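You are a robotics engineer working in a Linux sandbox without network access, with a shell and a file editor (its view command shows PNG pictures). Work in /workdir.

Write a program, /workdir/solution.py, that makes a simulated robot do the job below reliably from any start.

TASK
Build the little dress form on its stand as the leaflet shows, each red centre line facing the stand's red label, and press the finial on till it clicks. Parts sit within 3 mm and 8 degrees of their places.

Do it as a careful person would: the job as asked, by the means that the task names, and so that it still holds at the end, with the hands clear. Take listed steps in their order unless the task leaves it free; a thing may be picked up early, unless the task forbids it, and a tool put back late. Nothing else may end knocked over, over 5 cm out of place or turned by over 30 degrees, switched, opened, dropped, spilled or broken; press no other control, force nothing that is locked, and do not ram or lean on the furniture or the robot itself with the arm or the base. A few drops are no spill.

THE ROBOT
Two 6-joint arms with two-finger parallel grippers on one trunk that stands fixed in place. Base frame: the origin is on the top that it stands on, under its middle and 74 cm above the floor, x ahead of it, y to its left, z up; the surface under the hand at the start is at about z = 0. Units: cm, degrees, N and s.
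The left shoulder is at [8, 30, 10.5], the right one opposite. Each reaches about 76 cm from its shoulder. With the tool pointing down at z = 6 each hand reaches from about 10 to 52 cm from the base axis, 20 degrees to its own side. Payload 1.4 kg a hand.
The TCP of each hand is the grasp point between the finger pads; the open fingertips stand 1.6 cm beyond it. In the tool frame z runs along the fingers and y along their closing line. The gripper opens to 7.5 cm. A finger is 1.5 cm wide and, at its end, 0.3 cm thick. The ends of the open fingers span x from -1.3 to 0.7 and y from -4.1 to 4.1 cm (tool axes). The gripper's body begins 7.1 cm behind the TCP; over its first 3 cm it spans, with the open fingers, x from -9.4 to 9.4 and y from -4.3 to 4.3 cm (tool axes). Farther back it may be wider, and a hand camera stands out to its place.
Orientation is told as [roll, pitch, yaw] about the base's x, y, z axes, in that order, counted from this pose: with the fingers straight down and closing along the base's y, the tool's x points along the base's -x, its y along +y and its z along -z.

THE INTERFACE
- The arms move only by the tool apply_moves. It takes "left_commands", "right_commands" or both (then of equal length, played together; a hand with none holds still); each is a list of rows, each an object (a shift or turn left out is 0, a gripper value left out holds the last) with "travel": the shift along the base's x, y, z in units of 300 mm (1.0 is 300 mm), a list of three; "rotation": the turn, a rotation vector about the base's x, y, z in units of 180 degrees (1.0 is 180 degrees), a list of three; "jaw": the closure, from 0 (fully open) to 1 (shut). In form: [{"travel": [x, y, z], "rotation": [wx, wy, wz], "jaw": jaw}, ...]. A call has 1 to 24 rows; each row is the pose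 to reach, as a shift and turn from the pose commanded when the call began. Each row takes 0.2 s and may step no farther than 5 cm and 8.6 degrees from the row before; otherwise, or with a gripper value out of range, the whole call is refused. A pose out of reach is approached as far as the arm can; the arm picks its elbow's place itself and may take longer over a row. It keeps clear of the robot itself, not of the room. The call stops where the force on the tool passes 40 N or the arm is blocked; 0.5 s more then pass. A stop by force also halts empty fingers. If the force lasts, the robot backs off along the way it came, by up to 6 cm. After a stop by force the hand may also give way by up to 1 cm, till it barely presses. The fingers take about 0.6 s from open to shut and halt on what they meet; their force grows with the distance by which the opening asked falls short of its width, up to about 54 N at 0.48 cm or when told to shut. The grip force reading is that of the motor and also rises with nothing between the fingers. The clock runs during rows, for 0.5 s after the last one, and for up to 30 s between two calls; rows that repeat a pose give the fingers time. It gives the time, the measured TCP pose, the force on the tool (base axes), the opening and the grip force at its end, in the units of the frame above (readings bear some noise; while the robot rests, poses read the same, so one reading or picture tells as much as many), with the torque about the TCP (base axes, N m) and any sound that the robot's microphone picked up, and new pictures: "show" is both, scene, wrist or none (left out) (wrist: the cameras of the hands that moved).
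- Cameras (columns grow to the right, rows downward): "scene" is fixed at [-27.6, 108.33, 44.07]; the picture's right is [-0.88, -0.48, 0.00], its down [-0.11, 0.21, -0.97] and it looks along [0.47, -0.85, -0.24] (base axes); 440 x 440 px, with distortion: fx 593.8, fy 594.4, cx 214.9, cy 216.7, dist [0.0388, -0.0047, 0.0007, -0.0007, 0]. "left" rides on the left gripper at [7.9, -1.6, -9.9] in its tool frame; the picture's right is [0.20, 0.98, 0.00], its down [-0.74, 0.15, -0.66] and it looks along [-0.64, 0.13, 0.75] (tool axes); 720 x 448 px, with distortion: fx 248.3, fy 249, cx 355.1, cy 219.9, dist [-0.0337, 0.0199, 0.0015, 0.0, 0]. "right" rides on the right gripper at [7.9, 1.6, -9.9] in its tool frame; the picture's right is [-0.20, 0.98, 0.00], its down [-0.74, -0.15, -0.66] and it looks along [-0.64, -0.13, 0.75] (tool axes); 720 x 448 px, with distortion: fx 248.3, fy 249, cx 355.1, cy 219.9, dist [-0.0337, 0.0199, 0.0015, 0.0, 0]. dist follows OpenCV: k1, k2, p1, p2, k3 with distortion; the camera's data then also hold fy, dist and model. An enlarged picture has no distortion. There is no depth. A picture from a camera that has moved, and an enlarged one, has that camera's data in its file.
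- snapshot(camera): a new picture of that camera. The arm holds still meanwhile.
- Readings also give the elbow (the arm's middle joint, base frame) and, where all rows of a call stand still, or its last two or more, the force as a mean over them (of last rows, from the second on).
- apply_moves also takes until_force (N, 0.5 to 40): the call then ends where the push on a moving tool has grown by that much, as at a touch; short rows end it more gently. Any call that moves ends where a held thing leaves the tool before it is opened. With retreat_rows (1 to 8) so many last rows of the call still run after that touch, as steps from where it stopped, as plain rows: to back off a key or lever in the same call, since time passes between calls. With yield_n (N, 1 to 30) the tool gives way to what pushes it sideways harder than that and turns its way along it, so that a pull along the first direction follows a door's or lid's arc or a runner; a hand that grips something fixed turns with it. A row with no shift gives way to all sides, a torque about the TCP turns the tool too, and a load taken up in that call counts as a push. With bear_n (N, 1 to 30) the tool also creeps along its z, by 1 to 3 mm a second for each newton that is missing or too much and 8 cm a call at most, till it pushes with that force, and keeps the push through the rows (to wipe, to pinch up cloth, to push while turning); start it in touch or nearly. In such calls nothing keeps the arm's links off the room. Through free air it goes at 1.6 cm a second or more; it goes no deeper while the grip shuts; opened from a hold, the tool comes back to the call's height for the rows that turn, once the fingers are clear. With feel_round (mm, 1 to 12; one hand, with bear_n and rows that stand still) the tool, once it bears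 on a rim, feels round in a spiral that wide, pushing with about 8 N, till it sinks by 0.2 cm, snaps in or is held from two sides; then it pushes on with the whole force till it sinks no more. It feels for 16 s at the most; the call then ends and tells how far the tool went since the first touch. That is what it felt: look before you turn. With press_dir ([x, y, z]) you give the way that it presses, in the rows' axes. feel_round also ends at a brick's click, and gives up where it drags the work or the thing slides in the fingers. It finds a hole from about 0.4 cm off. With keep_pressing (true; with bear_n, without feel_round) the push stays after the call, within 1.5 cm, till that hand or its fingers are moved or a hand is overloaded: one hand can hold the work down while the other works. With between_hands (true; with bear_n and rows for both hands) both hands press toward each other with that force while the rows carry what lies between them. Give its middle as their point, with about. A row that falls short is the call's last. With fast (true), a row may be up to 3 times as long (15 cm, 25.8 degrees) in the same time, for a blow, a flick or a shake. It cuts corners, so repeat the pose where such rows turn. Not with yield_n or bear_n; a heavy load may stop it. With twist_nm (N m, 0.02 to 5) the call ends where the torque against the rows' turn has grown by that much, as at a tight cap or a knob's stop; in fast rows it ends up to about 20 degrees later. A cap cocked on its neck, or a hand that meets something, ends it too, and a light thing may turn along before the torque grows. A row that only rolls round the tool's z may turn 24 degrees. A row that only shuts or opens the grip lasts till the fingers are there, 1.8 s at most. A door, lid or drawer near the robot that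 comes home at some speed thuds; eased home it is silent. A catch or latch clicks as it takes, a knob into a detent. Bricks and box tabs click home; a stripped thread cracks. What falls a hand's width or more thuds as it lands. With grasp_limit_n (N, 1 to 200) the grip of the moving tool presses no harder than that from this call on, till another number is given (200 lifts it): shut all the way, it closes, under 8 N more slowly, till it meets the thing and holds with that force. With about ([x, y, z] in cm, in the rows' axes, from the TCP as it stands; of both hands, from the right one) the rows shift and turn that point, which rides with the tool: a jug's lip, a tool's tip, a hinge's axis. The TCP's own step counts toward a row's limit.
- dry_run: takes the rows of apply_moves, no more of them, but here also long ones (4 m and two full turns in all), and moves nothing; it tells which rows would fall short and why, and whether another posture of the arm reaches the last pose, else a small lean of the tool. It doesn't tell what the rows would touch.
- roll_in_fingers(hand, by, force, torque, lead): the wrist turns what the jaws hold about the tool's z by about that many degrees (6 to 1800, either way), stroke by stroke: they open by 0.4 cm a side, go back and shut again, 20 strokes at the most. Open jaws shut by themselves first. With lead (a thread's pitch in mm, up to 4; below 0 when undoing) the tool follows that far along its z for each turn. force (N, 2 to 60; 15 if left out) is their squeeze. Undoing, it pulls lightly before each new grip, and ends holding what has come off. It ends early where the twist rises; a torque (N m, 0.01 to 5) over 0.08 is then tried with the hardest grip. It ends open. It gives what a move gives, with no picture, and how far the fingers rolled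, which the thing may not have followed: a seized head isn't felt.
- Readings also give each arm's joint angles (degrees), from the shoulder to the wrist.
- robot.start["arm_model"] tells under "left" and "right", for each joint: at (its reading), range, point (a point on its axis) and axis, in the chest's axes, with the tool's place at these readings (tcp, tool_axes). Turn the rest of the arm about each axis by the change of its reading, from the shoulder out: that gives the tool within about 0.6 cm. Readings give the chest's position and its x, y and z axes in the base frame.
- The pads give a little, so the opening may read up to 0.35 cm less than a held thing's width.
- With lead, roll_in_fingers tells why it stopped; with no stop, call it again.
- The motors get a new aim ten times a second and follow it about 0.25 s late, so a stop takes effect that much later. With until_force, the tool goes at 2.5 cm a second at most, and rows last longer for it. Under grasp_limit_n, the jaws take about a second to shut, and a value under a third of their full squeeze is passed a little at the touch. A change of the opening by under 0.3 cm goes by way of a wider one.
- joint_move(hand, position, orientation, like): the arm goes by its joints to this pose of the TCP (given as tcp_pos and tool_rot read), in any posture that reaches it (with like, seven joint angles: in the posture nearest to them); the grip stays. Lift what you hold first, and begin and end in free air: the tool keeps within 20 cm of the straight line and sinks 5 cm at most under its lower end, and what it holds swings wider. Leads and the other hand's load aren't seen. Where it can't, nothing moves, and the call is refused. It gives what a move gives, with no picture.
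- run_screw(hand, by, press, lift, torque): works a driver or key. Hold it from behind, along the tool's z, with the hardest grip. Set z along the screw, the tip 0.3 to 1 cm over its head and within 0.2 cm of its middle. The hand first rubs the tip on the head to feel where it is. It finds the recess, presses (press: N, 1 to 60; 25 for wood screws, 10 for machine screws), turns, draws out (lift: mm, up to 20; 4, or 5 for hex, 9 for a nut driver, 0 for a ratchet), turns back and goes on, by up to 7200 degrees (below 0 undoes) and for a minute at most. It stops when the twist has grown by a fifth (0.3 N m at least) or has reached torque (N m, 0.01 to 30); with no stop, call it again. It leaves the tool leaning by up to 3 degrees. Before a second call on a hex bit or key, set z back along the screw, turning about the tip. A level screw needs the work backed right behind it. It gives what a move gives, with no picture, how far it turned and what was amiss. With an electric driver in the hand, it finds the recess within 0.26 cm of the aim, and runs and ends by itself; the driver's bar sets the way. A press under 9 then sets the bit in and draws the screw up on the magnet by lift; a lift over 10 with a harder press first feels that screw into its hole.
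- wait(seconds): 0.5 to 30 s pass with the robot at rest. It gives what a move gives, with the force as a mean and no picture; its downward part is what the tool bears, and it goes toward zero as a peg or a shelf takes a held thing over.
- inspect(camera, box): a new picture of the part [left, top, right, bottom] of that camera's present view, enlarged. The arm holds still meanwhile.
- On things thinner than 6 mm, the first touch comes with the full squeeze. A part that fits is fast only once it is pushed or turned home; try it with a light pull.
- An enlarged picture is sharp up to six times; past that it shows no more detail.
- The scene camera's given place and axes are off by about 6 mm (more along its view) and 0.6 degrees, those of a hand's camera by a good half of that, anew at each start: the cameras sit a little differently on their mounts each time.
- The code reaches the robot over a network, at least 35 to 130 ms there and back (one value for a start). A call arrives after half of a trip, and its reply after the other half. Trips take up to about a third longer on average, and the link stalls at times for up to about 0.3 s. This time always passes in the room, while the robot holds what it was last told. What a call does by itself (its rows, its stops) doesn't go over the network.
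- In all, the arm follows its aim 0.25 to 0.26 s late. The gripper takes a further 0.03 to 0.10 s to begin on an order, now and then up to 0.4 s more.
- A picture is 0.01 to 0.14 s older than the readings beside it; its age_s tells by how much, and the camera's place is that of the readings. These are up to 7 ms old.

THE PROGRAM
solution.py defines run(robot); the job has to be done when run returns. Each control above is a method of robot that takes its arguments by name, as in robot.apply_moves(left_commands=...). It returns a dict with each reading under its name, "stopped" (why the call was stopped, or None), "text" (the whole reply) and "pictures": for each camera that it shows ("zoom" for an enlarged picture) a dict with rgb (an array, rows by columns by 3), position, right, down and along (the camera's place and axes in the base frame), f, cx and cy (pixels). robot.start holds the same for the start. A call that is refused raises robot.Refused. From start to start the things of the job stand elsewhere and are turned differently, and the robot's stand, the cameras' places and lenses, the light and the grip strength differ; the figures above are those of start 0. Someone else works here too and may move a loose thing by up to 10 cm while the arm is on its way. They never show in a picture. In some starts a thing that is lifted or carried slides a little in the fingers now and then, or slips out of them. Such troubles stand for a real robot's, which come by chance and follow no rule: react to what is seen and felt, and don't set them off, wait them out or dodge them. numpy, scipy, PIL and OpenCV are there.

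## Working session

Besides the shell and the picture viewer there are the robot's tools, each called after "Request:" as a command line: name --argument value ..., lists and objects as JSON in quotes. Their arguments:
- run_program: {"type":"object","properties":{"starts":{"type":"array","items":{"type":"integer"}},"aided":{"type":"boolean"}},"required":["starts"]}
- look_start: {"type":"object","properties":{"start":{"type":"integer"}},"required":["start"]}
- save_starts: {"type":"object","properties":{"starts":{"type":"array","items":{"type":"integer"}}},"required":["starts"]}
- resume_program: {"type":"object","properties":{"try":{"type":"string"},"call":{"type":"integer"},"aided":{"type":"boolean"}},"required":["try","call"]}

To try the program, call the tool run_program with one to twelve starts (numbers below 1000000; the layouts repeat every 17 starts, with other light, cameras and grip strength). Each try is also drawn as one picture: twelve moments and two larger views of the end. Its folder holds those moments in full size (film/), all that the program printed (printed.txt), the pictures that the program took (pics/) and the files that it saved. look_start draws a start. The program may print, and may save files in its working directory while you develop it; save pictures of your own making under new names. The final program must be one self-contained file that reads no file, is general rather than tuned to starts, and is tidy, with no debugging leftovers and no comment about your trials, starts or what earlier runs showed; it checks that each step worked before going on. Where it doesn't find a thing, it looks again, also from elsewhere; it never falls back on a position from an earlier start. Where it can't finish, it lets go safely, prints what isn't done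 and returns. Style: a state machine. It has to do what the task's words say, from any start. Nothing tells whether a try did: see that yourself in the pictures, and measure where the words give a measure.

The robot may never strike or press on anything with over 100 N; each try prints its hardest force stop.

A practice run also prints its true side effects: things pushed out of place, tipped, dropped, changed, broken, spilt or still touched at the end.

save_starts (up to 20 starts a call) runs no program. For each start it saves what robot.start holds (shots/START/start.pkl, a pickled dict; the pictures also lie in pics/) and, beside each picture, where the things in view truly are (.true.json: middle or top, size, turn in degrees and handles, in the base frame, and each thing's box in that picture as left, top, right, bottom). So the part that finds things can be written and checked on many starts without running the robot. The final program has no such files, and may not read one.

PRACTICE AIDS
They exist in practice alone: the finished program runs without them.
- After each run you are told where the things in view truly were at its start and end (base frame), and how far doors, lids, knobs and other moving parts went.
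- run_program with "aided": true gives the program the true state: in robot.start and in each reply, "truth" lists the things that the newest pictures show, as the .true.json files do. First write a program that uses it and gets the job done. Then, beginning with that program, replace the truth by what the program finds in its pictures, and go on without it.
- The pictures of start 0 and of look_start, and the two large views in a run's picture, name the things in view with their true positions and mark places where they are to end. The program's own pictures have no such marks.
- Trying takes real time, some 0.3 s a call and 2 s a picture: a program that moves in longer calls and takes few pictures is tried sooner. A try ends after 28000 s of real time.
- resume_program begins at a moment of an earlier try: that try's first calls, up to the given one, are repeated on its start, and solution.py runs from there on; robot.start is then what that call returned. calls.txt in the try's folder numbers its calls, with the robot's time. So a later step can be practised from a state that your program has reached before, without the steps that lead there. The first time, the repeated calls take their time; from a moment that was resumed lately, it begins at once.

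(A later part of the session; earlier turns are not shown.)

```bash
cd /workdir; cat src/l_job.py
```

```text
# ---------------------------------------------------------------- the job

MOST_SETBACKS = 14
MOST_LEGS = 70

# How far a part may be measured off sideways, in height and in angle: at the right height its joint centres it.
SEATED = np.array([0.45, 0.27, 15.0])


class State(enum.Enum):
    SURVEY = enum.auto()
    SEARCH = enum.auto()
    CHOOSE = enum.auto()
    FETCH = enum.auto()
    SET_DOWN = enum.auto()
    PRESENT = enum.auto()
    LINE_UP = enum.auto()
    ENTER = enum.auto()
    SEAT = enum.auto()
    PRESS = enum.auto()
    RELEASE = enum.auto()
    CHECK = enum.auto()
    AUDIT = enum.auto()
    RECOVER = enum.auto()
    PUT_AWAY = enum.auto()
    LOWER = enum.auto()
    WITHDRAW = enum.auto()
    END = enum.auto()


# Once the job is over, a setback only leads on to the next way of getting clear.
WAY_OUT = {State.PUT_AWAY: State.LOWER, State.LOWER: State.WITHDRAW, State.WITHDRAW: State.END}


class Job:
    """The state machine: each state is the method of that name, which returns the next state."""

    def __init__(self, robot):
        self.rig = Rig(robot)
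        self.room = self.rig.room
        self.planner = Planner(self.rig)
        self.eyes = Eyes(self.planner)
        self.parts = self.eyes.parts
        self.built = {}
        self.name = self.leg = self.seated = self.held = self.trouble = None
        self.setbacks = collections.Counter()
        self.legs = self.attempts = 0
        self.clicked = False

    def run(self, state=State.SURVEY):
        while state is not State.END:
            log('STATE', state, self)
            try:
                state = getattr(self, state.name.lower())()
            except (Trouble, self.rig.robot.Refused, ValueError, LookupError, cv2.error) as trouble:
                log('TROUBLE', trouble)
                self.trouble = trouble
                self.setbacks[self.name] += 1
                hopeless = self.setbacks[self.name] > MOST_SETBACKS + 3
                state = WAY_OUT.get(state, State.END if self.room.board is None else State.PUT_AWAY if hopeless else State.RECOVER)
        self.report()

    def report(self):
        undone = [name for name in STEPS if name not in self.built]
        if undone:
            print(f"Not done: {', '.join(undone)} not in place ({self.trouble}).")
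        elif not self.clicked:
            print('The form is built, but the finial was not heard to click.')
        else:
            print('The form is built and the finial has clicked.')

    @property
    def arm(self):
        return self.leg.arm

    @property
    def joint(self):
        return STEPS[self.name]

    @property
    def base(self):
        return self.parts[self.joint.base]

    def place_of(self, name):
        """The pose that a part has in the form, or will have."""
        if name == 'stand' or name in self.built:
            return self.parts[name].pose
        return self.place_of(STEPS[name].base) @ STEPS[name].seat

    def lose(self, *names):
        for name in names:
            self.eyes.forget(name)
            self.built.pop(name, None)
        return State.SEARCH

    # ---- finding

    def survey(self):
        tools = self.eyes.survey(self.eyes.calibrate())
        if self.eyes.missing:
            self.eyes.search(self.room.board[:3, 3], 45, 3, tools)
        if all(name in self.parts for name in ('first arm', 'second arm')):
            arms = sorted((self.parts['first arm'], self.parts['second arm']), key=lambda part: part.pose[1, 3])
            self.parts['first arm'], self.parts['second arm'] = arms
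        return State.CHOOSE

    def search(self):
        """Looks for what is missing, first round where it was, then all over the table."""
        self.setbacks[self.name] += 1
        missing = self.eyes.missing
        for name in missing:
            if name not in self.parts and name in self.eyes.last_seen:
                self.eyes.search(self.eyes.last_seen[name].middle, 15, 3)
        if self.eyes.missing:
            self.eyes.search(self.room.board[:3, 3], 50, 6)
        if 'stand' in missing and 'stand' in self.parts:
            for name, on_stand in self.built.items():
                self.parts[name].pose = self.parts['stand'].pose @ on_stand
        if self.eyes.missing:
            self.setbacks[self.name] += 3
            raise Trouble(f"{', '.join(self.eyes.missing)} not found")
        return State.CHOOSE

    # ---- moving parts

    def plan(self, name, detour, keep_off=()):
        """Sets the next leg for a part; False if there is none."""
        joint, keep_off = STEPS[name], [self.parts[other].middle for other in ('stand', *keep_off)]
        leg = self.planner.next_leg(self.parts[name], joint, joint.seats(self.place_of(joint.base)), detour, keep_off)
        if leg:
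            self.name, self.leg = name, leg
        log('   plan', name, detour, leg)
        return leg is not None

    def choose(self):
        """Decides which part goes where next: to its seat, to a better place on the board, or out of the way."""
        self.legs += 1
        if self.legs > MOST_LEGS or self.setbacks[self.name] > MOST_SETBACKS:
            return State.PUT_AWAY
        if self.eyes.missing:
            return State.SEARCH
        loose = [name for name in STEPS if name not in self.built]
        if not loose:
            return State.AUDIT
        if self.rig.holder:
            self.parts[self.name].pose = self.arm.carried().pose
            if self.plan(self.name, 4 if self.name == loose[0] and self.attempts < 6 else -np.inf):
                return State.PRESENT if self.leg.final else State.SET_DOWN
            raise Trouble(f'there is no place for the {self.name}')

        def distance(name, *others):
            return min(np.linalg.norm((self.parts[name].middle - self.parts[other].middle)[:2]) for other in others)

        for name in loose[1:]:
            if name not in ('cage', 'hip', 'waist') and distance(name, 'stand') < FORM_ZONE and self.plan(name, -np.inf):
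                return State.FETCH
        staged = self.name == loose[0] and self.leg and not self.leg.final
        if self.plan(loose[0], 99 if staged else 4):
            return State.FETCH
        self.setbacks[self.name] += 1
        for name in sorted(loose[1:], key=lambda other: distance(other, loose[0], 'stand')):
            if distance(name, loose[0], 'stand') < FORM_ZONE and self.plan(name, -np.inf, loose[:1]):
                return State.FETCH
        raise Trouble(f'there is no way to take the {loose[0]}')

    def go(self, T):
        """Takes the working arm to a pose, or has later plans avoid that pose."""
        self.rig.park(self.arm.other)
        if not self.arm.travel(T):
            self.planner.shun(self.arm, self.leg.goal @ self.leg.grip if self.arm.load else self.parts[self.name].pose @ self.leg.grip)
            raise Trouble(f'there is no way for the {self.arm.hand} arm')
        self.rig.pause()
        return self.eyes.check_round(self.arm.snapshot())

    def fetch(self):
        arm, leg, part = self.arm, self.leg, self.parts[self.name]
        believed, rise = part.pose, rise_over(part.kind, part.pose)
        arm.open_to(opening_for(leg.width))
        gone = self.go(lifted(believed @ leg.grip, rise))
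        error = None if gone else self.eyes.confirm(part, arm)
        if error is None:
            return self.lose(*gone or [self.name])
        if part.kind in ('plate', 'finial'):
            part.pose = part.pose @ pose(R=rz(-yaw_of(inverse(believed) @ part.pose)))
        if (np.array(apart(part.pose, believed)) > [0.6, 7]).any():
            return State.CHOOSE
        grip = error @ part.pose @ leg.grip
        arm.slide(lifted(grip, 1.2), 1.0, until_force=20)
        arm.settle(lifted(grip, 1.2), 0.1, until_force=20)
        arm.slide(grip, 0.6, until_force=20)
        arm.settle(grip, 0.06, until_force=20)
        log('   at', difference(arm.tool, grip)[3:], arm.force)
        if apart(arm.tool, grip)[0] < 0.35:
            arm.open_to(0)
            log('   gap', arm.gap, leg.width)
            if -0.5 < arm.gap - leg.width < 0.35:
                self.room.things.remove(part)
                arm.load, self.attempts = part.moved(inverse(leg.grip)), 0
                arm.slide(lifted(arm.tool, rise), 1.0)
                return State.PRESENT if leg.final else State.SET_DOWN
            arm.open_to(opening_for(leg.width))
        arm.slide(lifted(arm.tool, rise), 1.0)
        self.planner.shun(arm, grip)
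        raise Trouble(f'the fingers missed the {self.name}')

    def has_slid(self, rise):
        """Whether the part lies so differently in the fingers that the leg has to be planned anew."""
        grip = inverse(self.arm.load.pose)
        if self.leg.final:
            grip = inverse(self.leg.goal) @ self.joint.nearest_seat(self.base.pose, self.arm.carried().pose) @ grip
        distance, angle = apart(grip, self.leg.grip)
        log('   slid', '%.2f %.1f' % (distance, angle))
        return (distance > 0.3 or angle > 5) and (angle > 35 or not self.planner.can_handle(
            self.arm, None, self.leg.goal @ grip, self.leg.width, rise))

    def set_down(self):
        arm, leg, part = self.arm, self.leg, self.parts[self.name]
        rise = rise_over(part.kind, leg.goal)
        gone = self.go(lifted(leg.goal @ inverse(arm.load.pose), rise))
        if gone:
            return self.lose(*gone)
        error = self.eyes.measure_load(arm, [arm.zoom(points_of(arm.carried()))])
        if self.has_slid(rise):
            return State.CHOOSE
        down = (np.eye(4) if error is None else error) @ leg.goal @ inverse(arm.load.pose)
        arm.slide(lifted(down, 0.9), 1.0, until_force=15)
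        for _ in range(3):
            arm.slide(lifted(down, -0.1), 0.3, until_force=12)
            log('   down', difference(arm.tool, down)[3:], arm.force)
            if arm.tool[2, 3] < down[2, 3] + 0.08 or arm.force[2] > 4:
                break
        part.pose = shifted(leg.goal, (arm.tool - down)[:3, 3] * [1, 1, 0])
        self.let_go(rise)
        arm.snapshot()
        return State.CHOOSE if self.eyes.confirm(part, arm) is not None else self.lose(self.name)

    def let_go(self, rise):
        self.arm.load = None
        self.room.things.append(self.parts[self.name])
        self.arm.open_to(opening_for(self.leg.width))
        self.arm.slide(lifted(self.arm.tool, rise), 0.8)
        self.rig.pause()

    # ---- joining parts

    def target(self, height):
        """The pose of the hand that has the part at this height over its seat."""
        return lifted(self.seated, height)

    def off(self):
        """Where the held part is by the readings, from its seat."""
        return (self.arm.tool - self.seated)[:3, 3]

    def zooms(self, part):
        near = points_of(self.base)
        near = near[np.linalg.norm(near - carry(part.pose, self.joint.mouth), axis=1) < 7 + self.joint.hover / 2]
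        return [arm.zoom(np.r_[points_of(part), near]) for arm in (self.arm, self.arm.other)]

    def sight(self):
        """Finds the held part and its base with both cameras; tells the error of the arm's pose, or None."""
        self.rig.pause()
        shots = self.zooms(self.arm.carried())
        error = self.eyes.measure_load(self.arm, shots, self.base)
        if self.joint.base == 'pole':  # too thin to show its turn, which in its square socket is that of the stand
            self.base.pose = self.base.pose @ pose(R=rz(-yaw_of(inverse(self.parts['stand'].pose) @ self.base.pose)))
        if error is not None:
            self.held = self.arm.load.moved(inverse(error) @ self.arm.carried().pose)
            log('   sight', np.round(self.joint.offset(self.base.pose, self.held.pose), 2), 'base %.2f' % support(self.base, shots, [*self.room.things, self.held])[0], self.arm.force)
        return error, shots

    def take_aim(self):
        """Aims the free part anew at its seat; tells how far it is off sideways, in height and in angle."""
        error, shots = self.sight()
        if error is None:
            self.attempts += 3
            raise Trouble(f'the {self.name} does not show in the fingers')
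        if support(self.base, shots, [*self.room.things, self.held])[0] < 0.3:
            self.attempts += 3
            self.lose('stand' if self.setbacks[self.name] < 6 else self.joint.base)
            raise Trouble(f'the {self.joint.base} has moved')
        if self.has_slid(self.joint.hover):
            raise Trouble(f'the {self.name} has slid in the fingers')
        self.leg.goal = self.joint.nearest_seat(self.base.pose, self.held.pose)
        self.leg.grip = inverse(self.arm.load.pose)
        self.seated = error @ self.leg.goal @ self.leg.grip
        return self.joint.offset(self.base.pose, self.held.pose)

    def gauge(self):
        """How high the entered part is over its seat. The base gives way to it, so the aim is kept but for its height."""
        resting_pose = self.base.pose
        if self.sight()[0] is not None:
            self.seated[2, 3] = self.arm.tool[2, 3] - self.joint.offset(self.base.pose, self.held.pose)[1]
        self.base.pose = resting_pose
        return self.off()[2]

    def present(self):
        """Brings the part over its seat, and the other hand's camera to where it sees the joint."""
        arm, joint = self.arm, self.joint
        seated = self.leg.goal @ inverse(arm.load.pose)
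        gone = self.go(lifted(seated, joint.hover))
        if gone:
            return self.lose(*gone)
        entering = arm.load.moved(lifted(self.leg.goal, joint.entry + 0.5))
        points = np.r_[points_of(entering, 7), points_of(self.base, 7)]
        points = points[np.linalg.norm(points - carry(entering.pose, joint.mouth), axis=1) < 5]
        works = [lifted(seated, height) for height in (joint.hover, 0, joint.hover + 2)]
        views = self.planner.viewpoints(arm.other, points, works, [self.parts[name] for name in ('stand', *self.built)])
        self.eyes.look_from(arm.other, views[self.attempts // 3:] + views)
        self.take_aim()
        return State.LINE_UP

    def line_up(self):
        """Brings the part's mouth right over the opening."""
        arm, entry = self.arm, self.joint.entry
        arm.slide(self.target(max(self.off()[2], entry + 0.8)), 0.4)
        arm.slide(self.target(entry + 0.8), 0.4, until_force=15)
        for _ in range(3):
            for _ in range(3):
                arm.slide(self.target(entry + 0.35), 0.3, until_force=15)
                log('   settle', self.off(), arm.force)
                if np.hypot(*self.off()[:2]) < 0.05 or self.off()[2] > entry + 0.75:
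                    break
            aside, _, angle = self.take_aim()
            if aside < 0.25 and angle < 4:
                break
        if aside > 0.06:
            arm.slide(self.target(entry + 0.25), 0.3, until_force=15)
        return State.ENTER

    def push(self, height, force):
        self.arm.slide(self.target(height), 0.12, until_force=force)
        log('   push %.2f' % height, self.off(), self.arm.force)

    def enter(self):
        """Lowers the part into the opening, with a light push if it sticks; after a miss it aims a little to one side."""
        entry, hanging = self.joint.entry, max(0, self.arm.force[2])
        self.seated = shifted(self.seated, rz(137 * self.attempts) @ EX * min(0.12, 0.04 * max(0, self.attempts - 1)))
        for _ in range(5):
            self.push(entry - 0.4, 12)
            if self.off()[2] < entry - 0.23 or self.arm.force[2] - hanging > (3 if self.joint.mouth[0] else 7):
                break
        if self.gauge() < entry - 0.18:
            return State.PRESS if self.name == 'finial' else State.SEAT
        return self.back_off()

    def back_off(self):
        self.attempts += 1
        self.arm.slide(lifted(self.arm.tool, max(1.0, self.joint.entry + 1 - self.off()[2])), 0.3)
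        if self.attempts % 3:
            self.take_aim()
            return State.LINE_UP
        raise Trouble(f'the {self.name} does not go in')

    def seat(self):
        """Pushes the part home. One that sticks well inside is let go to settle, as pulling it out would lift its base."""
        for height in (self.joint.entry / 3, 0.05):
            self.push(height, 12)
        for _ in range(3):
            self.push(-0.15, 20)
            if self.gauge() < 0.12 or self.arm.force[2] > 15:
                break
        return State.RELEASE if self.off()[2] < self.joint.entry - 0.5 else self.back_off()

    def press(self):
        """Presses the finial on until it clicks."""
        self.rig.heard = ''
        for height in (0.22, 0.05, *[-0.2] * 10):
            self.push(height, 20)
            self.clicked = any(sound in self.rig.heard for sound in ('snap', 'click'))
            if self.clicked or self.arm.force[2] > 28:
                break
        return State.RELEASE if self.clicked or self.gauge() < 0.1 else self.back_off()

    def release(self):
        arm = self.arm
        self.parts[self.name].pose = self.joint.facing_front(self.base.pose, lifted(self.leg.goal, max(0, self.off()[2])))
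        for _ in range(4):
            arm.slide(lifted(arm.tool, 0.1), 0.1)
            log('   eased', self.off(), arm.force)
            if arm.force[2] < 3:
                break
        self.let_go(self.joint.hover)
        return State.CHECK

    def offset_seen(self, name, shots):
        """How far the pictures have a part off its seat; None if they don't show it there."""
        part, joint = self.parts[name], STEPS[name]
        base = self.parts[joint.base]
        starts = [(part.pose, 0.5), (joint.nearest_seat(base.pose, part.pose), 0.8), (part.pose, 1.2)]
        if self.eyes.refit(part, shots, starts, lambda _, reach: spread(5 * reach, 0.4 * reach), base) <= PRESENT:
            return None
        log('   check', name, np.round(joint.offset(base.pose, part.pose), 2), part)
        return np.abs(joint.offset(base.pose, part.pose))

    def check(self):
        """Looks whether the part sits in its place without the hand."""
        part = self.parts[self.name]
        offset = self.offset_seen(self.name, self.zooms(part))
        if offset is None:
            return self.lose(self.name)
        if (offset < SEATED).all() or self.name == 'finial' and self.clicked:
            part.pose = self.joint.facing_front(self.base.pose, part.pose)
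            self.built[self.name] = inverse(self.parts['stand'].pose) @ part.pose
            return State.CHOOSE
        raise Trouble(f'the {self.name} does not sit in its place')

    # ---- ending

    def audit(self):
        """Looks once more at the form's arms, which hang free and could have been brushed by a later step."""
        for name in ('first arm', 'second arm'):
            points, bust = points_of(self.parts[name]), self.parts['bust']
            arm = self.rig.arms['left' if points[0, 1] > bust.middle[1] else 'right']
            self.rig.park(arm.other)
            if self.eyes.look_from(arm, self.planner.viewpoints(arm, points, [arm.other.tool], [self.parts[name]])):
                offset = self.offset_seen(name, [arm.zoom(np.r_[points, points_of(bust)])])
                if offset is None:
                    return self.lose(name)
                if (offset > 2 * SEATED).any():
                    del self.built[name]
                    return State.CHOOSE
        return State.WITHDRAW

    def recover(self):
        """Gets clear after a setback, and takes stock of a part that has left the fingers."""
        if self.leg and self.arm.has_dropped():
            part = self.parts[self.name]
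            part.pose, self.arm.load = self.arm.carried().pose, None
            near_seat = self.leg.final and apart(part.pose, self.leg.goal)[0] < self.joint.hover + 1
            self.arm.raise_by(3.0)
            if not near_seat:
                return self.lose(self.name)
            self.room.things.append(part)
            self.arm.open_to(opening_for(self.leg.width))
            self.rig.pause()
            return State.CHECK
        if self.leg and self.arm.load and self.leg.final:
            height = self.arm.carried().pose[2, 3] - self.leg.goal[2, 3]
            self.arm.raise_by(np.clip(self.joint.hover - height, 0, self.joint.hover))
        self.rig.pause()
        return State.CHOOSE

    def put_away(self):
        """Sets a part that is still held down on the board."""
        if self.rig.holder and self.plan(self.name, -np.inf):
            self.set_down()
        return State.LOWER

    def lower(self):
        """Where a part is held even now, lowers it until it rests on something, and lets go."""
        arm = self.rig.holder
        if arm:
            height, arm.load = points_of(arm.carried())[:, 2].min(), None
            arm.slide(lifted(arm.tool, -height), 0.5, until_force=8)
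            arm.open_to(opening_for(self.leg.width))
            arm.raise_by(5.0)
        return State.WITHDRAW

    def withdraw(self):
        for arm in self.rig.arms.values():
            self.rig.park(arm)
        return State.END


def run(robot):
    Job(robot).run()
```

```bash
cd /workdir; cat src/h_plan.py src/i_scout.py
```

```text
# ---------------------------------------------------------------- the leaflet's steps

SQUARE, ROUND = range(0, 360, 90), range(0, 360, 15)


class Joint:
    """How a part sits on another: its seat there, the height over the seat at which it enters, and its mouth."""

    def __init__(self, base, seat, entry, mouth=(0, 0, 0), turns=(0,)):
        self.base, self.seat, self.entry = base, seat, entry
        self.mouth, self.turns = np.array(mouth, float), turns
        self.hover = entry + 1.8 + (mouth[2] if mouth[0] == 0 else 0)

    def seats(self, base):
        return [base @ self.seat @ pose(R=rz(turn)) for turn in self.turns]

    def nearest_turn(self, base, at):
        turn = yaw_of(inverse(base @ self.seat) @ at)
        return turn if self.turns is ROUND else min(self.turns, key=lambda option: abs(wrap(option - turn)))

    def nearest_seat(self, base, at):
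        return base @ self.seat @ pose(R=rz(self.nearest_turn(base, at)))

    def facing_front(self, base, at):
        """The same pose of a symmetric part, told with its front towards the front of the form."""
        return at @ pose(R=rz(-self.nearest_turn(base, at)))

    def offset(self, base, at):
        """How far the mouth is off sideways and over its seat, and by what angle the part is off."""
        seat = self.nearest_seat(base, at)
        miss = carry(inverse(seat) @ at, self.mouth) - self.mouth
        return np.hypot(*miss[:2]), miss[2], apart(at, seat)[1]


STEPS = {
    'pole': Joint('stand', pose([0, 0, 1.39]), 2.56, turns=SQUARE),
    'cage': Joint('pole', pose([0, 0, 4.6]), 2.76, (0, 0, 2.26), (0, 180)),
    'hip': Joint('pole', pose([0, 0, 7.58]), 2.03),
    'waist': Joint('hip', pose([0, 0, 5.63]), 1.18),
    'bust': Joint('waist', pose([0, 0, 3.22]), 1.18),
    'first arm': Joint('bust', pose([6.37, 0, -0.63]), 1.17, (-1.7, 0, 4.63)),
    'second arm': Joint('bust', pose([-6.37, 0, -0.63], rz(180)), 1.17, (-1.7, 0, 4.63)),
    'neck': Joint('bust', pose([0, 0, 7.25]), 1.18),
    'plate': Joint('neck', pose([0, 0, 2.41]), 1.47, turns=ROUND),
    'finial': Joint('neck', pose([0, 0, 3.21]), 0.67, turns=ROUND),
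}


def kind_of(name):
    return name.split()[-1]


# ---------------------------------------------------------------- choosing grips and viewpoints

# Where the fingers may take a part: from which height up to which, and the headings in the part's frame.
HOLDS = {
    'pole': (7.2, 9.5, SQUARE), 'cage': (1.5, 2.95, (0, 180)), 'hip': (5.74, 6.78, SQUARE), 'waist': (3.35, 4.39, SQUARE),
    'bust': (7.38, 8.4, SQUARE), 'arm': (3.2, 5.4, (0, 155, 167, 180, 193, 205)), 'neck': (0.9, 2.4, ROUND),
    'plate': (0.1, 0.8, ROUND), 'finial': (1.2, 2.6, ROUND),
}
AWKWARD_HEADINGS = {'arm': ROUND, 'cage': [end + turn for end in (0, 180) for turn in (-36, -24, -12, 0, 12, 24, 36)]}
PAD = np.array([(x, 0, z) for z in np.arange(1.6, -3, -0.1) for x in np.arange(FINGER_FRONT, -0.56 - 0.9 * (1.6 - z), -0.115)])
FORM_ZONE = 14.5


def width_in(shape, grip):
    """The width of what lies between the pads, and its middle along the closing line."""
    x, y, z = carry(inverse(grip), shape.skin).T
    across = y[(x < FINGER_FRONT + 0.1) & (z < 1.6) & (x > -0.65 - 0.9 * (1.6 - z))]
    return (np.ptp(across), (across.max() + across.min()) / 2) if len(across) else (0.0, 0.0)


@functools.cache
def grips(kind, awkward):
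    """Tool poses in the part's frame that hold it, with the part's width there and what speaks against each."""
    low, high, headings = HOLDS[kind]
    reach = 0.45 if kind == 'arm' or awkward and kind == 'pole' else 0.7 if awkward and kind != 'cage' else np.inf
    found = []
    for heading in AWKWARD_HEADINGS.get(kind, headings) if awkward else headings:
        for tilt in range(-45, 91, 5) if awkward else range(-10, 61, 5):
            touch = PAD @ aim(0, tilt).T
            lowest = touch[:, 2].min()
            ahead = touch[touch[:, 2] < lowest + high - low, 0]
            at = pose(rz(heading) @ [-max(ahead.mean(), ahead.max() - reach), 0, low - lowest], aim(heading, tilt))
            askew = (kind in AWKWARD_HEADINGS) * min(3, (wrap(2 * heading) / (70 if awkward and kind == 'arm' else 30)) ** 2)
            for T in [at] + [at @ pose(R=rz(180))] * (tilt > 60):
                width, middle = width_in(SHAPES[kind], T)
                if width < FULL_GAP - 0.7:
                    found.append((T @ pose(middle * EY), width, abs(tilt - 10) / 40 + askew))
    return [np.array(column) for column in zip(*found)]


def opening_for(width):
    return min(FULL_GAP, width + (2.2 if width < 4 else 1.3))


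def is_lying(at):
    return lean_of(at) > 25


def rise_over(kind, at):
    """How far the hand goes up over a part that rests at that pose."""
    skin = SHAPES[kind].skin
    return max(3.5, np.ptp(skin @ at[2, :3]) + 1.2 if is_lying(at) else skin[:, 2].max() - HOLDS[kind][0] + 1.7)


def strain(arm, poses):
    """A rough cost of working at each of the poses; infinite where they are out of reach."""
    q = joints_for(arm.hand, poses) - arm.model.errors[:6]
    spare = joint_room(q)
    cost = np.maximum(0, 12 - spare) / 6 + np.maximum(0, 50 - q[..., 2]) / 20 + np.abs(q[..., 4] - 90) / 90
    return np.where(spare > 2, cost, np.inf)


def crowding(arm, poses, tower):
    """A rough cost of working close to the mast or to the half-built form, or of reaching past them."""
    foot = TURRET[:2] * [1, SIDE[arm.hand]]
    tip, camera, knuckle = ((poses @ point)[..., :2] for point in ([0, 0, 0, 1], [9, 0, -11, 1], [-HAND_OFFSET, 0, -HAND, 1]))
    points = np.stack([tip, camera] + [foot + (knuckle - foot) * t for t in (0.55, 0.7, 0.85, 1, 1.1)])
    to_mast, to_tower = (np.linalg.norm(points - place, axis=-1).min(0) for place in (0, tower[:2]))
    return np.maximum(0, 12 - to_mast) / 3 + np.maximum(0, 15 - to_tower) * np.clip((tower[2] - 7) / 30, 0, 0.5)


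def is_grounded(poses):
    """Whether fingertips or camera would be under the table, or the fingers would close up and down."""
    corners = np.array([[0, 0, 1.6, 1], [10, 0, -8.5, 1], [-9.8, 0, -6.2, 1]])
    return ((poses[..., 2, :] @ corners.T).min(-1) < 0) | (np.abs(poses[..., 2, 1]) > 0.37)


class Leg:
    """One pick and place."""

    def __init__(self, arm, grip, width, goal, final):
        self.arm, self.grip, self.width, self.goal, self.final = arm, grip, width, goal, final


class Planner:
    def __init__(self, rig):
        self.rig, self.room = rig, rig.room
        self.parked = {hand: Posture(hand, joints_for(hand, parked(hand)), FULL_GAP) for hand in HANDS}
        self.shunned = []

    def is_clear(self, arm, T, gap, margin=WORK_MARGIN, other=None, **details):
        """Whether the arm reaches a pose with room to spare; the other arm is taken as parked unless it is given."""
        other = other or self.parked[OTHER[arm.hand]]
        return arm.can_reach(T) and self.room.clearance(arm.hand, joints_for(arm.hand, T), gap, other=other, **details) > margin

    def can_handle(self, arm, part, T, width, rise):
        """Whether the hand, open or shut on the part, can go straight up and down over the pose."""
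        return (all(self.is_clear(arm, lifted(T, h), opening_for(width), ignore=[part]) for h in (0, rise / 2, rise))
                and all(self.is_clear(arm, lifted(T, h), width, 0.1 + 0.1 * h, ignore=[part]) for h in (0, 0.9, 1.8)))

    def shun(self, arm, T):
        """Has later plans avoid working at that pose."""
        self.shunned.append((arm, T))

    def next_leg(self, part, joint, seats, detour, keep_off):
        """The best way to a seat, or at the extra cost of a detour, to a place on the board that leads there."""
        spots, tower = self.free_spots(part, keep_off), seats[0][:3, 3]
        turns = [rz(yaw) for yaw in range(0, 360, 20)]
        stops = [pose(spot, turn) for spot in spots for turn in (turns[:1] if part.kind == 'plate' else turns)]
        for choices in self.choices(part):
            leg = self.first_leg(part, choices, seats, joint.hover, stops, detour, tower)
            if leg:
                return leg
        if is_lying(part.pose):
            rests = np.concatenate([resting(self.room, part.kind, turn @ part.pose[:3, :3], spots) for turn in turns])
            leg = self.first_leg(part, choices, stops, rise_over(part.kind, np.eye(4)), rests, 0, tower)
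            if leg:
                leg.final = False
        return leg

    def choices(self, part):
        """The sets of grips to try one after the other: the usual ones, then also the awkward ones; or the present hold."""
        usual, holder = grips(part.kind, False), self.rig.holder
        if holder:
            extra = [inverse(holder.load.pose)[None], [holder.gap], [0]]
        else:
            extra = [column[~is_grounded(part.pose @ grips(part.kind, True)[0])] for column in grips(part.kind, True)]
        widened = [np.concatenate(pair) for pair in zip(usual, extra)]
        return [widened] if holder or is_lying(part.pose) else [usual, widened]

    def first_leg(self, part, choices, goals, hover, stops, detour, tower):
        """The first leg of the cheapest way to one of the goals, straight or by one of the stops."""
        (poses, widths, dislike), holder = choices, self.rig.holder
        arms, places, first_stop = list(self.rig.arms.values()), np.array([part.pose, *goals, *stops]), 1 + len(goals)
        rises = [hover if 0 < i < first_stop else rise_over(part.kind, at) for i, at in enumerate(places)]
        costs = np.zeros((len(places), 2, len(poses)), 'f4')
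        for (i, at), (a, arm) in itertools.product(enumerate(places), enumerate(arms)):
            work = at @ poses
            effort = np.where(is_grounded(work), np.inf, np.maximum(strain(arm, work), strain(arm, lifted(work, rises[i]))))
            costs[i, a] = 2 * effort + dislike if i and at[2, 3] > 1 else effort + crowding(arm, work, tower) + dislike / 2
            for T in (T for shunner, T in self.shunned if shunner is arm):
                costs[i, a] += 5 * ((np.abs(work - T)[:, :3] / [0.25, 0.25, 0.25, 2.5]).max((1, 2)) < 1)
        if holder:
            costs[0] = np.inf
            costs[0, arms.index(holder), -1] = 0

        @functools.cache
        def works(i, a, g):
            return i == 0 and holder or self.can_handle(arms[a], part, places[i] @ poses[g], widths[g], rises[i])

        def best(table):
            return np.unravel_index(table.argmin(), table.shape)

        for _ in range(1500):
            placing, resting_costs = costs[1:first_stop].min(0), costs[first_stop:]
            staged = np.r_[(resting_costs + costs[0]).min((1, 2)) + (resting_costs + placing).min((1, 2)), np.inf]
            direct = (costs[0] + placing).min() if detour > -np.inf else np.inf
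            if min(direct, staged.min()) == np.inf:
                break
            stop = 0 if direct < np.inf and direct - detour <= staged.min() else first_stop + staged.argmin()
            last = best(costs[stop] + placing)
            visits = [(1 + costs[(slice(1, first_stop), *last)].argmin(), *last), (stop, *last)]
            if stop:
                visits += [(i, *best(costs[0] + costs[stop])) for i in (stop, 0)]
            blocked = next((visit for visit in visits[::-1] if not works(*visit)), None)
            if blocked is None:
                goal, a, g = visits[-2]
                return Leg(arms[a], poses[g], widths[g], places[goal], not stop)
            costs[blocked] = np.inf
        return None

    def free_spots(self, part, keep_off):
        """Places on the board with room round them, well away from the given ones."""
        spots = carry(self.room.board, [(x, y, BOARD_TOP) for x in np.arange(-14, 13, 5.0) for y in np.arange(-30, 31, 5.0)])
        spots = spots[cdist(spots[:, :2], np.array(keep_off)[:, :2]).min(1) > FORM_ZONE + 1]
        reach = part.shape.radius if is_lying(part.pose) else np.linalg.norm(part.shape.skin[:, :2], axis=1).max()
        points = np.concatenate([carry(thing.pose, thing.shape.skin[::4]) for thing in self.room.things if thing is not part])
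        room = np.minimum(cdist(spots[:, :2], points[:, :2]).min(1), self.room.inside_board(spots) + 3) - reach
        return spots[room >= np.clip(np.sort(room)[-15], 1.5, 4.5)]

    @staticmethod
    def views_of(arm, target, distances, tilts=(5, 20, 35, 50, 65), angles=(28, 12)):
        """Tool poses from which the camera has the target in the free part of its picture."""
        turns = np.array([aim(heading, tilt) for heading in range(-180, 180, 15) for tilt in tilts])
        poses = []
        for distance, angle in itertools.product(distances, np.radians(angles)):
            seen = carry(arm.model.eye, distance * np.array([0, -np.sin(angle), np.cos(angle)]))
            T = np.tile(np.eye(4), (len(turns), 1, 1))
            T[:, :3, :3], T[:, :3, 3] = turns, target - turns @ seen
            poses.append(T)
        return np.concatenate(poses)

    def viewpoints(self, arm, points, works, subjects):
        """Poses from which the arm sees the points well, across the view of the other, which works at the given poses."""
        target, holder = points.mean(0), arm.other
        poses = self.views_of(arm, target, (19, 22, 26, 31, 38))
        rays = (poses @ arm.model.eye)[:, :3, 3] - target
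        cost = strain(arm, poses) / 2 + np.linalg.norm(rays, axis=1) / 10
        cost += np.abs(np.degrees(np.arcsin(unit(rays)[:, 2])) - 15) / 25
        cost += np.maximum(0, np.nan_to_num(joints_for(arm.hand, poses)[:, 0]) - 55) / 20
        cost += 4 * (unit(rays[:, :2]) @ unit((carry(works[0], holder.model.eye[:3, 3]) - target)[:2])) ** 2
        screens = [thing for thing in self.room.things if thing not in subjects] + [holder.screen(False).moved(works[0])]
        others, found = [holder.posture(T) for T in works], []
        for i in np.argsort(cost)[:600]:
            if np.isinf(cost[i]) or sum(total < cost[i] for total, _ in found) >= 6:
                break
            if all(self.is_clear(arm, poses[i], arm.gap, margin, other, above=OVER_PARTS - 1)
                   for other, margin in zip(others, (TRAVEL_MARGIN + 0.4, 1.0, 1.0))):
                shot = Shot(arm.anchor.lens, poses[i] @ arm.model.eye, None, screens=[arm.screen(True).moved(poses[i])])
                found.append((cost[i] + 8 * (1 - shot.sees(points, screens).mean()), i))
        return [poses[i] for _, i in sorted(found)[:6]]

# ---------------------------------------------------------------- looking round

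def lookout(hand, turn):
    return pose([28, SIDE[hand] * 25, 21], aim(SIDE[hand] * (turn - 50), 28))


def find_board(shots):
    """A rough pose of the board, from where the pictures show blue; None if there is too little."""
    x, y = np.mgrid[-10:80, -75:76]
    cells = np.c_[x.ravel(), y.ravel(), np.full(x.size, BOARD_TOP)]
    votes = np.zeros(len(cells), 'f4')
    for shot in shots:
        seen = shot.sees(cells) & (np.linalg.norm(cells - shot.eye, axis=1) < 60)
        votes[seen] += np.where(sample(blue_in(shot.lens), shot.project(cells[seen])), 1, -1)
    around = np.stack(np.mgrid[-44:45, -44:45], -1)
    best = (400, None)
    for yaw in range(-44, 45, 2):
        outside = (np.abs(around @ rz(yaw)[:2, :2]) - BOARD_HALF).max(-1)
        kernel = np.clip(-outside, -1, 1) * (outside < 4)
        score = cv2.filter2D(np.sign(votes).reshape(x.shape), -1, kernel, borderType=cv2.BORDER_CONSTANT)
        if score.max() > best[0]:
            best = (score.max(), pose(cells[score.argmax()] * [1, 1, 0], rz(yaw)))
    return best[1]


class Scout:
    """Takes pictures of a region of the table, each from where it adds most to those there are."""

    def __init__(self, planner, centre, radius, shots=()):
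        self.planner, self.room, self.shots = planner, planner.room, list(shots)
        self.cells = self.room.table_cells(centre, radius, min(4.0, radius / 6)) + EZ
        self.seen = np.zeros((len(self.cells), 6))
        self.tried = {hand: [] for hand in HANDS}
        for shot in self.shots:
            self.count(shot)

    def worth(self, eye):
        """How well a camera there would show each cell, and from which side."""
        rays = eye - self.cells
        distance = np.linalg.norm(rays, axis=-1)
        side = (np.arctan2(rays[..., 1], rays[..., 0]) * 3 / np.pi % 6).astype(int) % 6
        return np.minimum(33 / distance, 1) ** 3 * np.clip(3 * rays[..., 2] / distance - 1, 0, 1), side

    def count(self, shot):
        worth, side = self.worth(shot.eye)
        self.seen[np.arange(len(side)), side] += worth * shot.sees(self.cells, self.room.things)

    def gain(self, eye, seen):
        worth, side = self.worth(eye)
        need = np.exp(-0.7 * self.seen.sum(1, keepdims=True) - self.seen)
        return (worth * seen * need[np.arange(len(need)), side]).mean(-1)

    def options(self, arm):
        """Tool poses, the most promising first."""
        places = itertools.product(range(2, 43, 8), SIDE[arm.hand] * np.arange(-4, 53, 8), (17, 23))
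        turns = [aim(heading, tilt) for heading in range(-180, 180, 20) for tilt in (5, 20, 35)]
        poses = np.array([pose(place, turn) for place in places for turn in turns])
        most_strain, margin = (1.2, TRAVEL_MARGIN + 1) if len(arm.model.sightings) > 3 else (0.4, 3.9)
        poses = poses[strain(arm, poses) < most_strain]
        cameras = poses @ arm.model.eye
        C = (self.cells - cameras[:, None, :3, 3]) @ cameras[:, :3, :3]
        slope = C[..., :2] / np.maximum(C[..., 2:], 0.01)
        free = (np.abs(slope) < [1.35, 0.85]).all(-1) & ((slope[..., 1] < -0.05) | (np.abs(slope[..., 0]) > 0.85))
        gains = self.gain(cameras[:, None, :3, 3], free)
        other, found = arm.other.posture(arm.other.tool), []
        for i in np.argsort(-gains)[:300]:
            if sum(gain > 0.9 * gains[i] for gain, _ in found) >= 4:
                break
            if (all(sum(apart(poses[i], T)) > 12 for T in self.tried[arm.hand])
                    and self.planner.is_clear(arm, poses[i], arm.gap, margin, other, above=OVER_PARTS + 2)):
                shot = arm.shot_of(arm.anchor.lens, cameras[i], None)
                shot.screens[1] = Balls(np.r_[MAST, other.balls, arm.posture(poses[i]).balls[:2]])
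                found.append((self.gain(shot.eye, shot.sees(self.cells, self.room.things)), i))
        return [poses[i] for _, i in sorted(found, reverse=True)[:4]]

    def look(self, arm):
        """One more picture, from where the arm can show most; None if it gets nowhere."""
        for T in self.options(arm):
            self.tried[arm.hand].append(T)
            if arm.travel(T, 1):
                self.planner.rig.pause()
                self.shots.append(arm.snapshot())
                self.count(self.shots[-1])
                return self.shots[-1]
        return None
```

```bash
cd /workdir; cat src/d_parts.py src/e_fit.py
```

```text
# ---------------------------------------------------------------- the kit's parts
# A part's frame has its origin in the middle of its foot, x across its width and its front towards -y.

def turned(rows, paint, rims=(True, True)):
    return Loft([(z, r, r, r) for z, r in rows], paint, rims=rims)


def section(rows, band, tenon, socket, solids=(), lines=()):
    """A cloth section with its red centre line, its black tape, the tenon on top and the socket below."""
    body = Loft(rows, CLOTH, 2.43)
    marks = [CentreLine(body), Wires([body.girth(band) * [1.005, 1.008, 1]], (0, 0, 0.085), BLACK),
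             opening(*socket, 0, -1, CLOTH)]
    return Shape([body, box(*tenon, rows[-1][0], rows[-1][0] + 1.17, WOOD), *solids], marks + list(lines))


def neck_shape():
    body = Loft([(z, a, b, b) for z, a, b in
                 [(0, 1.65, 1.43), (0.29, 1.5, 1.4), (0.72, 1.42, 1.37), (1.45, 1.33, 1.33), (2.41, 1.31, 1.31)]], CLOTH)
    pin = turned([(2.41, 0.3), (3.71, 0.3), (3.87, 0.18)], METAL, (False, True))
    return Shape([body, pin], [CentreLine(body), opening(0.725, 0.475, 0, -1, CLOTH)])


def arm_shape():
    body = Loft([(z, a, b, b, x) for z, a, b, x in
                 [(0, 1.06, 1.15, 0.11), (2, 1.11, 1.22, 0.045), (3.5, 1.13, 1.275, 0), (5, 1.13, 1.335, -0.02),
                  (6, 1.13, 1.36, -0.05), (6.5, 1.03, 1.275, -0.17), (6.9, 0.81, 1.06, -0.33), (7.1, 0.54, 0.67, -0.5),
                  (7.2, 0.24, 0.25, -0.5)]], CLOTH, rims=(True, False))
    return Shape([body, box(0.465, 0.495, 5.84, 6.06, METAL, -1.365), box(0.13, 0.485, 4.63, 5.84, METAL, -1.7)])


def cage_shape():
    around = np.linspace(0, 2 * np.pi, 17)
    low, high = (np.c_[4.1 * np.cos(around), 2.55 * np.sin(around), np.full(17, z)] for z in (0.23, 2.8))
    wires = [Wires([low, high], 0.14, SHINY), Wires([(low[i], high[i]) for i in range(0, 16, 2)], 0.11, METAL),
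             Wires([([0, 0, 2.78], high[i]) for i in range(0, 16, 4)], 0.13, SHINY)]
    holes = [opening(0.525, 0.525, 2.95, 1, METAL), opening(0.525, 0.525, 2.26, -1, METAL)]
    return Shape([box(1.105, 1.105, 2.26, 2.95, METAL)], wires + holes,
                 bulk=[Loft([(0.05, 4.25, 2.7, 2.7), (2.95, 4.25, 2.7, 2.7)], METAL)])


SHAPES = {
    'stand': Shape([Loft([(0, 5.8, 4.62, 4.62), (0.73, 5.8, 4.65, 4.65), (1.3, 5.28, 4.08, 4.08)], DARK, 2.95, (True, False)),
                    box(0.985, 0.985, 1.3, 3.95, DARK)],
                   [opening(0.52, 0.52, 3.95, 1, DARK), box(2.26, 0.74, 1.31, 1.32, RED, 0, -3.21).edges[0]]),
    'holder': Shape([box(2, 2, 0, 2.17, WOOD)], [opening(0.6, 0.6, 2.17, 1, WOOD)]),
    'pole': Shape([box(0.473, 0.473, 0, 6.3, METAL), box(0.89, 0.89, 6.3, 6.78, METAL), box(0.473, 0.473, 6.78, 9.6, METAL)]),
    'cage': cage_shape(),
    'hip': section([(0, 4.31, 2.67, 2.75), (0.56, 4.43, 2.72, 2.88), (1.13, 4.49, 2.73, 2.98), (2.25, 4.49, 2.69, 3.04),
                    (2.81, 4.48, 2.67, 3.06), (3.38, 4.43, 2.62, 3.03), (3.94, 4.3, 2.57, 2.88), (4.5, 4.13, 2.53, 2.71),
                    (5.06, 3.9, 2.47, 2.53), (5.63, 3.66, 2.39, 2.36)], 2.21, (1.18, 0.575), (0.525, 0.525)),
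    'waist': section([(0, 3.66, 2.39, 2.36), (0.55, 3.46, 2.33, 2.23), (1.06, 3.26, 2.26, 2.11), (1.61, 3.17, 2.22, 2.06),
                      (2.16, 3.21, 2.26, 2.09), (2.67, 3.3, 2.33, 2.15), (3.22, 3.41, 2.42, 2.21)],
                     1.61, (1.18, 0.575), (1.225, 0.625)),
    'bust': section([(0, 3.41, 2.41, 2.21), (0.73, 3.59, 2.7, 2.3), (1.45, 3.78, 3.0, 2.38), (2.03, 3.88, 3.23, 2.45),
                     (2.61, 3.99, 3.36, 2.49), (3.19, 4.1, 3.31, 2.51), (3.77, 4.2, 3.03, 2.51), (4.35, 4.26, 2.77, 2.5),
                     (4.93, 4.31, 2.43, 2.39), (5.44, 4.34, 2.15, 2.27), (5.95, 4.02, 1.89, 2.05), (6.38, 3.36, 1.68, 1.81),
                     (6.82, 2.32, 1.5, 1.56), (7.25, 1.58, 1.38, 1.39)], 2.72, (0.67, 0.43), (1.225, 0.625),
                    [box(0.42, 0.793, 4.06, 5.205, METAL, x) for x in (-4.68, 4.68)],
                    [opening(0.192, 0.55, 5.205, 1, METAL, x) for x in (-4.67, 4.67)]),
    'arm': arm_shape(),
    'neck': neck_shape(),
    'plate': Shape([turned([(0, 1.505), (0.8, 1.505)], METAL)], [bore(0.415, 0, -1, METAL), bore(0.415, 0.8, 1, METAL)]),
    'finial': Shape([turned([(0, 0.9), (0.8, 0.905), (1.1, 0.65), (1.52, 1.06), (1.68, 1.16), (2.42, 1.145), (2.62, 0.99),
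                             (3.02, 0.25)], WOOD, (True, False))], [bore(0.41, 0, -1, WOOD)]),
}

# Height, back edge, and the inner and outer face of a finger, in the tool's frame.
FINGER = [(1.6, -0.55, 0.0, 0.27), (-0.7, -2.6, 0.06, 0.69), (-3.3, -5.0, 0.25, 1.69), (-5.2, -9.8, 0.3, 2.6), (-6.4, -9.8, 0.3, 2.6)]
FINGER_FRONT = 0.6


def finger_blocks(gap, levels, swell=0.0):
    def drawn(P):
        return (np.abs(P[:, 2:] - [level[0] for level in FINGER[1:]]) > 0.01).all(1)
    return [Block([(x, side * (gap / 2 + y), z + swell) for z, back, inner, outer in pair
                   for x in (back - swell, FINGER_FRONT + swell) for y in (inner - swell, outer + swell)], BLACK, drawn)
            for side in (-1, 1) for pair in zip(levels, levels[1:])]


@functools.lru_cache(maxsize=200)
def gripper_shape(hand, gap, swell=0.0, camera=True):
    body = [box(5.7, 5.4, -8.8, -6.2, BLACK, -4.2), box(4.2, 3.2, -12.5, -8.8, BLACK, -5.4), box(3.2, 3.2, -18, -12.5, BLACK, -4.4)]
    stalk = [box(5.7, 1.5, -13, -8.5, BLACK, 4.4, -1.6 * SIDE[hand])] if camera else []
    return Shape(finger_blocks(gap, FINGER, swell) + body + stalk)

# ---------------------------------------------------------------- fitting outlines to pictures

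def spread(turn, shift):
    """Covariance of a pose from standard deviations in degrees and cm."""
    return np.diag(np.r_[np.radians(np.broadcast_to(turn, 3)), np.broadcast_to(shift, 3)] ** 2)


class Thing:
    """A shape at a pose that is known to within a covariance."""

    def __init__(self, kind, shape, at, doubt=None):
        self.kind, self.shape, self.pose, self.doubt = kind, shape, at, doubt

    @property
    def middle(self):
        return carry(self.pose, self.shape.middle)

    def moved(self, at, doubt=None):
        return Thing(self.kind, self.shape, at, doubt)

    def hides(self, P, eye):
        back = inverse(self.pose)
        return self.shape.hides(carry(back, P), carry(back, eye))

    def gap(self, P):
        return self.shape.gap(carry(inverse(self.pose), P))


class Balls:
    """Spheres that stand for the robot's links and mast."""

    def __init__(self, balls):
        self.centres, self.radii = balls[:, :3], balls[:, 3] - 1.0

    def hides(self, P, eye):
        length = np.linalg.norm(P - eye, axis=1)[:, None]
        along = (P - eye) @ (self.centres - eye).T / length
        aside = ((self.centres - eye) ** 2).sum(1) - along ** 2
        return ((along > 0) & (along < length) & (aside < self.radii ** 2)).any(1)


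class Shot:
    """A picture, the pose of its camera, and what of the robot stood in the way: its own hand and other screens."""

    def __init__(self, lens, at, doubt, hand=None, screens=()):
        self.lens, self.pose, self.doubt = lens, at, doubt
        self.hand, self.screens = hand, list(screens)
        self.motors, self.located = None, False

    @property
    def eye(self):
        return self.pose[:3, 3]

    def project(self, P):
        C = (P - self.eye) @ self.pose[:3, :3]
        return np.where(C[..., 2:] > 1.0, self.lens.pixels(C), -1e4)

    def sees(self, P, others=()):
        seen = self.lens.shows(self.project(P), 4)
        for screen in [*([self.hand.moved(self.pose @ self.hand.pose)] if self.hand else []), *self.screens, *others]:
            if seen.any():
                seen[seen] = ~screen.hides(P[seen], self.eye)
        return seen

    def outline(self, thing, others=()):
        P, N, paint, rim = thing.shape.outline(carry(inverse(thing.pose), self.eye))
        P, N = carry(thing.pose, P), N @ thing.pose[:3, :3].T
        seen = self.sees(P, [other for other in others if other is not thing])
        return P[seen], N[seen], paint[seen], rim[seen]


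class Trace:
    """The edges that a picture shows near the outline of one thing."""

    def __init__(self, shot, thing, outline, reach):
        self.shot, self.thing = shot, thing
        self.P, self.N, self.paint, self.rim = outline
        uv = shot.project(self.P)
        across = (shot.project(self.P + 0.01 * self.N) - uv) / 0.01
        scale = np.linalg.norm(across, axis=1)
        across /= scale[:, None]
        step = 1 if reach * np.median(scale) < 18 else 2 if reach * np.median(scale) < 40 else 4
        half = int(np.clip(reach * np.median(scale) / step, 2, 20)) + 3
        line = uv[:, None] + (np.arange(-half, half + 1) * step)[:, None] * across[:, None]
        aside = (across[:, ::-1] * [-1, 1])[:, None] * 1.5 * step
        before, middle, after = (sample(shot.lens.tones(0.8 * step), line + k * aside) for k in (-1, 0, 1))
        strength = self.strength((before + middle + after) / 3, np.abs(after - before).mean(-1) / 3)
        left, peak, right = strength[:, :-2], strength[:, 1:-1], strength[:, 2:]
        best = np.argsort(-np.where((peak >= left) & (peak > right), peak, -1), axis=1)[:, :3]
        left, peak, right = (np.take_along_axis(a, best, 1) for a in (left, peak, right))
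        nudge = np.clip(0.5 * (left - right) / np.minimum(left + right - 2 * peak, -1e-6), -0.5, 0.5)
        self.pixel = step / scale
        self.offsets = (best + nudge - (half - 3)) * self.pixel[:, None]
        self.weights = np.where((peak >= left) & (peak > right), peak.clip(0) ** 2 / (peak ** 2 + 0.03 ** 2), 0)
        self.weights *= 0.6 + 0.4 * peak.clip(1e-6) / peak[:, :1].clip(1e-6)

    def strength(self, profile, lengthwise):
        """How much each step of a profile looks like the edge of that paint."""
        slope = (profile[:, 3:-1] - profile[:, 1:-3]) / 2
        light = slope.mean(-1)
        general = np.sqrt(light ** 2 + (slope[..., 0] - slope[..., 2]) ** 2 + 2 * (slope[..., 0] - slope[..., 1]) ** 2)
        warmth = profile[:, :-4, 0] - profile[:, :-4, 2]
        warm = (self.rim & (self.paint <= WOOD))[:, None]
        general *= np.where(warm, np.clip((warmth - 0.08) / 0.12, 0, 1), 1)
        paint = self.paint[:, None]
        strength = np.select([paint == RED, paint == BLACK, paint == SHINY],
                             [1.5 * (slope[..., 1] - slope[..., 0]), light * self.rim[:, None],
                              np.where(light < 0, 1, 0.25) * general], general)
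        return strength - 0.7 * lengthwise[:, 2:-2]

    def slopes(self, about):
        return np.c_[np.cross(self.P - about.pose[:3, 3], self.N), self.N]

    def pull(self, moved, width):
        """Where the edges draw each point, and how surely."""
        width = np.maximum(width, 0.8 * self.pixel)[:, None]
        w = self.weights / (1 + ((self.offsets - moved[:, None]) / width) ** 2) ** 3
        total = w.sum(1)
        return (w * self.offsets).sum(1) / (total + 1e-9), total / (total + 0.15) / (0.04 ** 2 + self.pixel ** 2)

    def support(self):
        """For each point, how clearly an edge lies right there."""
        return (self.weights * (np.abs(self.offsets) < np.maximum(0.05, 1.1 * self.pixel)[:, None])).max(1)


def trace_all(things, shots, others, reach):
    outlines = ((shot, thing, shot.outline(thing, [*things, *others])) for shot in shots for thing in things)
    return [Trace(*item, reach) for item in outlines if len(item[2][0]) >= 8]


def fit(things, shots, others=(), reaches=(0.5, 0.2, 0.1), cameras=True):
    """Moves things, and within their doubt the cameras, until the outlines lie on the pictures' edges."""
    nodes = list(things) + (list(shots) if cameras else [])
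    slot = {id(node): slice(6 * i, 6 * i + 6) for i, node in enumerate(nodes)}
    starts = [node.pose for node in nodes]
    prior = np.zeros((6 * len(nodes),) * 2)
    for node in nodes:
        prior[slot[id(node)], slot[id(node)]] = np.linalg.inv(node.doubt)
    H, traces = prior, []
    for reach in reaches:
        traces = trace_all(things, shots, others, reach)
        if not traces:
            break
        blocks = []
        for trace in traces:
            J = np.zeros((len(trace.P), len(prior)))
            J[:, slot[id(trace.thing)]] = trace.slopes(trace.thing)
            if cameras:
                J[:, slot[id(trace.shot)]] = -trace.slopes(trace.shot)
            blocks.append(J)
        J = np.concatenate(blocks)
        back = prior @ np.concatenate([difference(start, node.pose) for start, node in zip(starts, nodes)])
        step = np.zeros(len(prior))
        for width in reach * np.array([1.2, 1, 0.8, 0.65, 0.5, 0.4, 0.3, 0.3]):
            goal, weight = map(np.concatenate, zip(*(trace.pull(block @ step, width) for trace, block in zip(traces, blocks))))
            H = (J.T * weight) @ J + prior
            step = np.linalg.solve(H, (J.T * weight) @ goal + back)
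        for node in nodes:
            node.pose = nudged(node.pose, step[slot[id(node)]])
    covariance = np.linalg.inv(H)
    for thing in things:
        thing.doubt = covariance[slot[id(thing)], slot[id(thing)]]


def support(thing, shots, others=()):
    """The share of the thing's outline that the pictures bear out, and a score in which marks count more than cloth."""
    traces = trace_all([thing], shots, others, 0.1)
    values = np.concatenate([[], *(trace.support() for trace in traces)])
    paint = np.concatenate([[], *(trace.paint for trace in traces)])
    return values.sum() / max(40, len(values)), (values - 0.45) @ np.where(paint == CLOTH, 0.3, 1)
```

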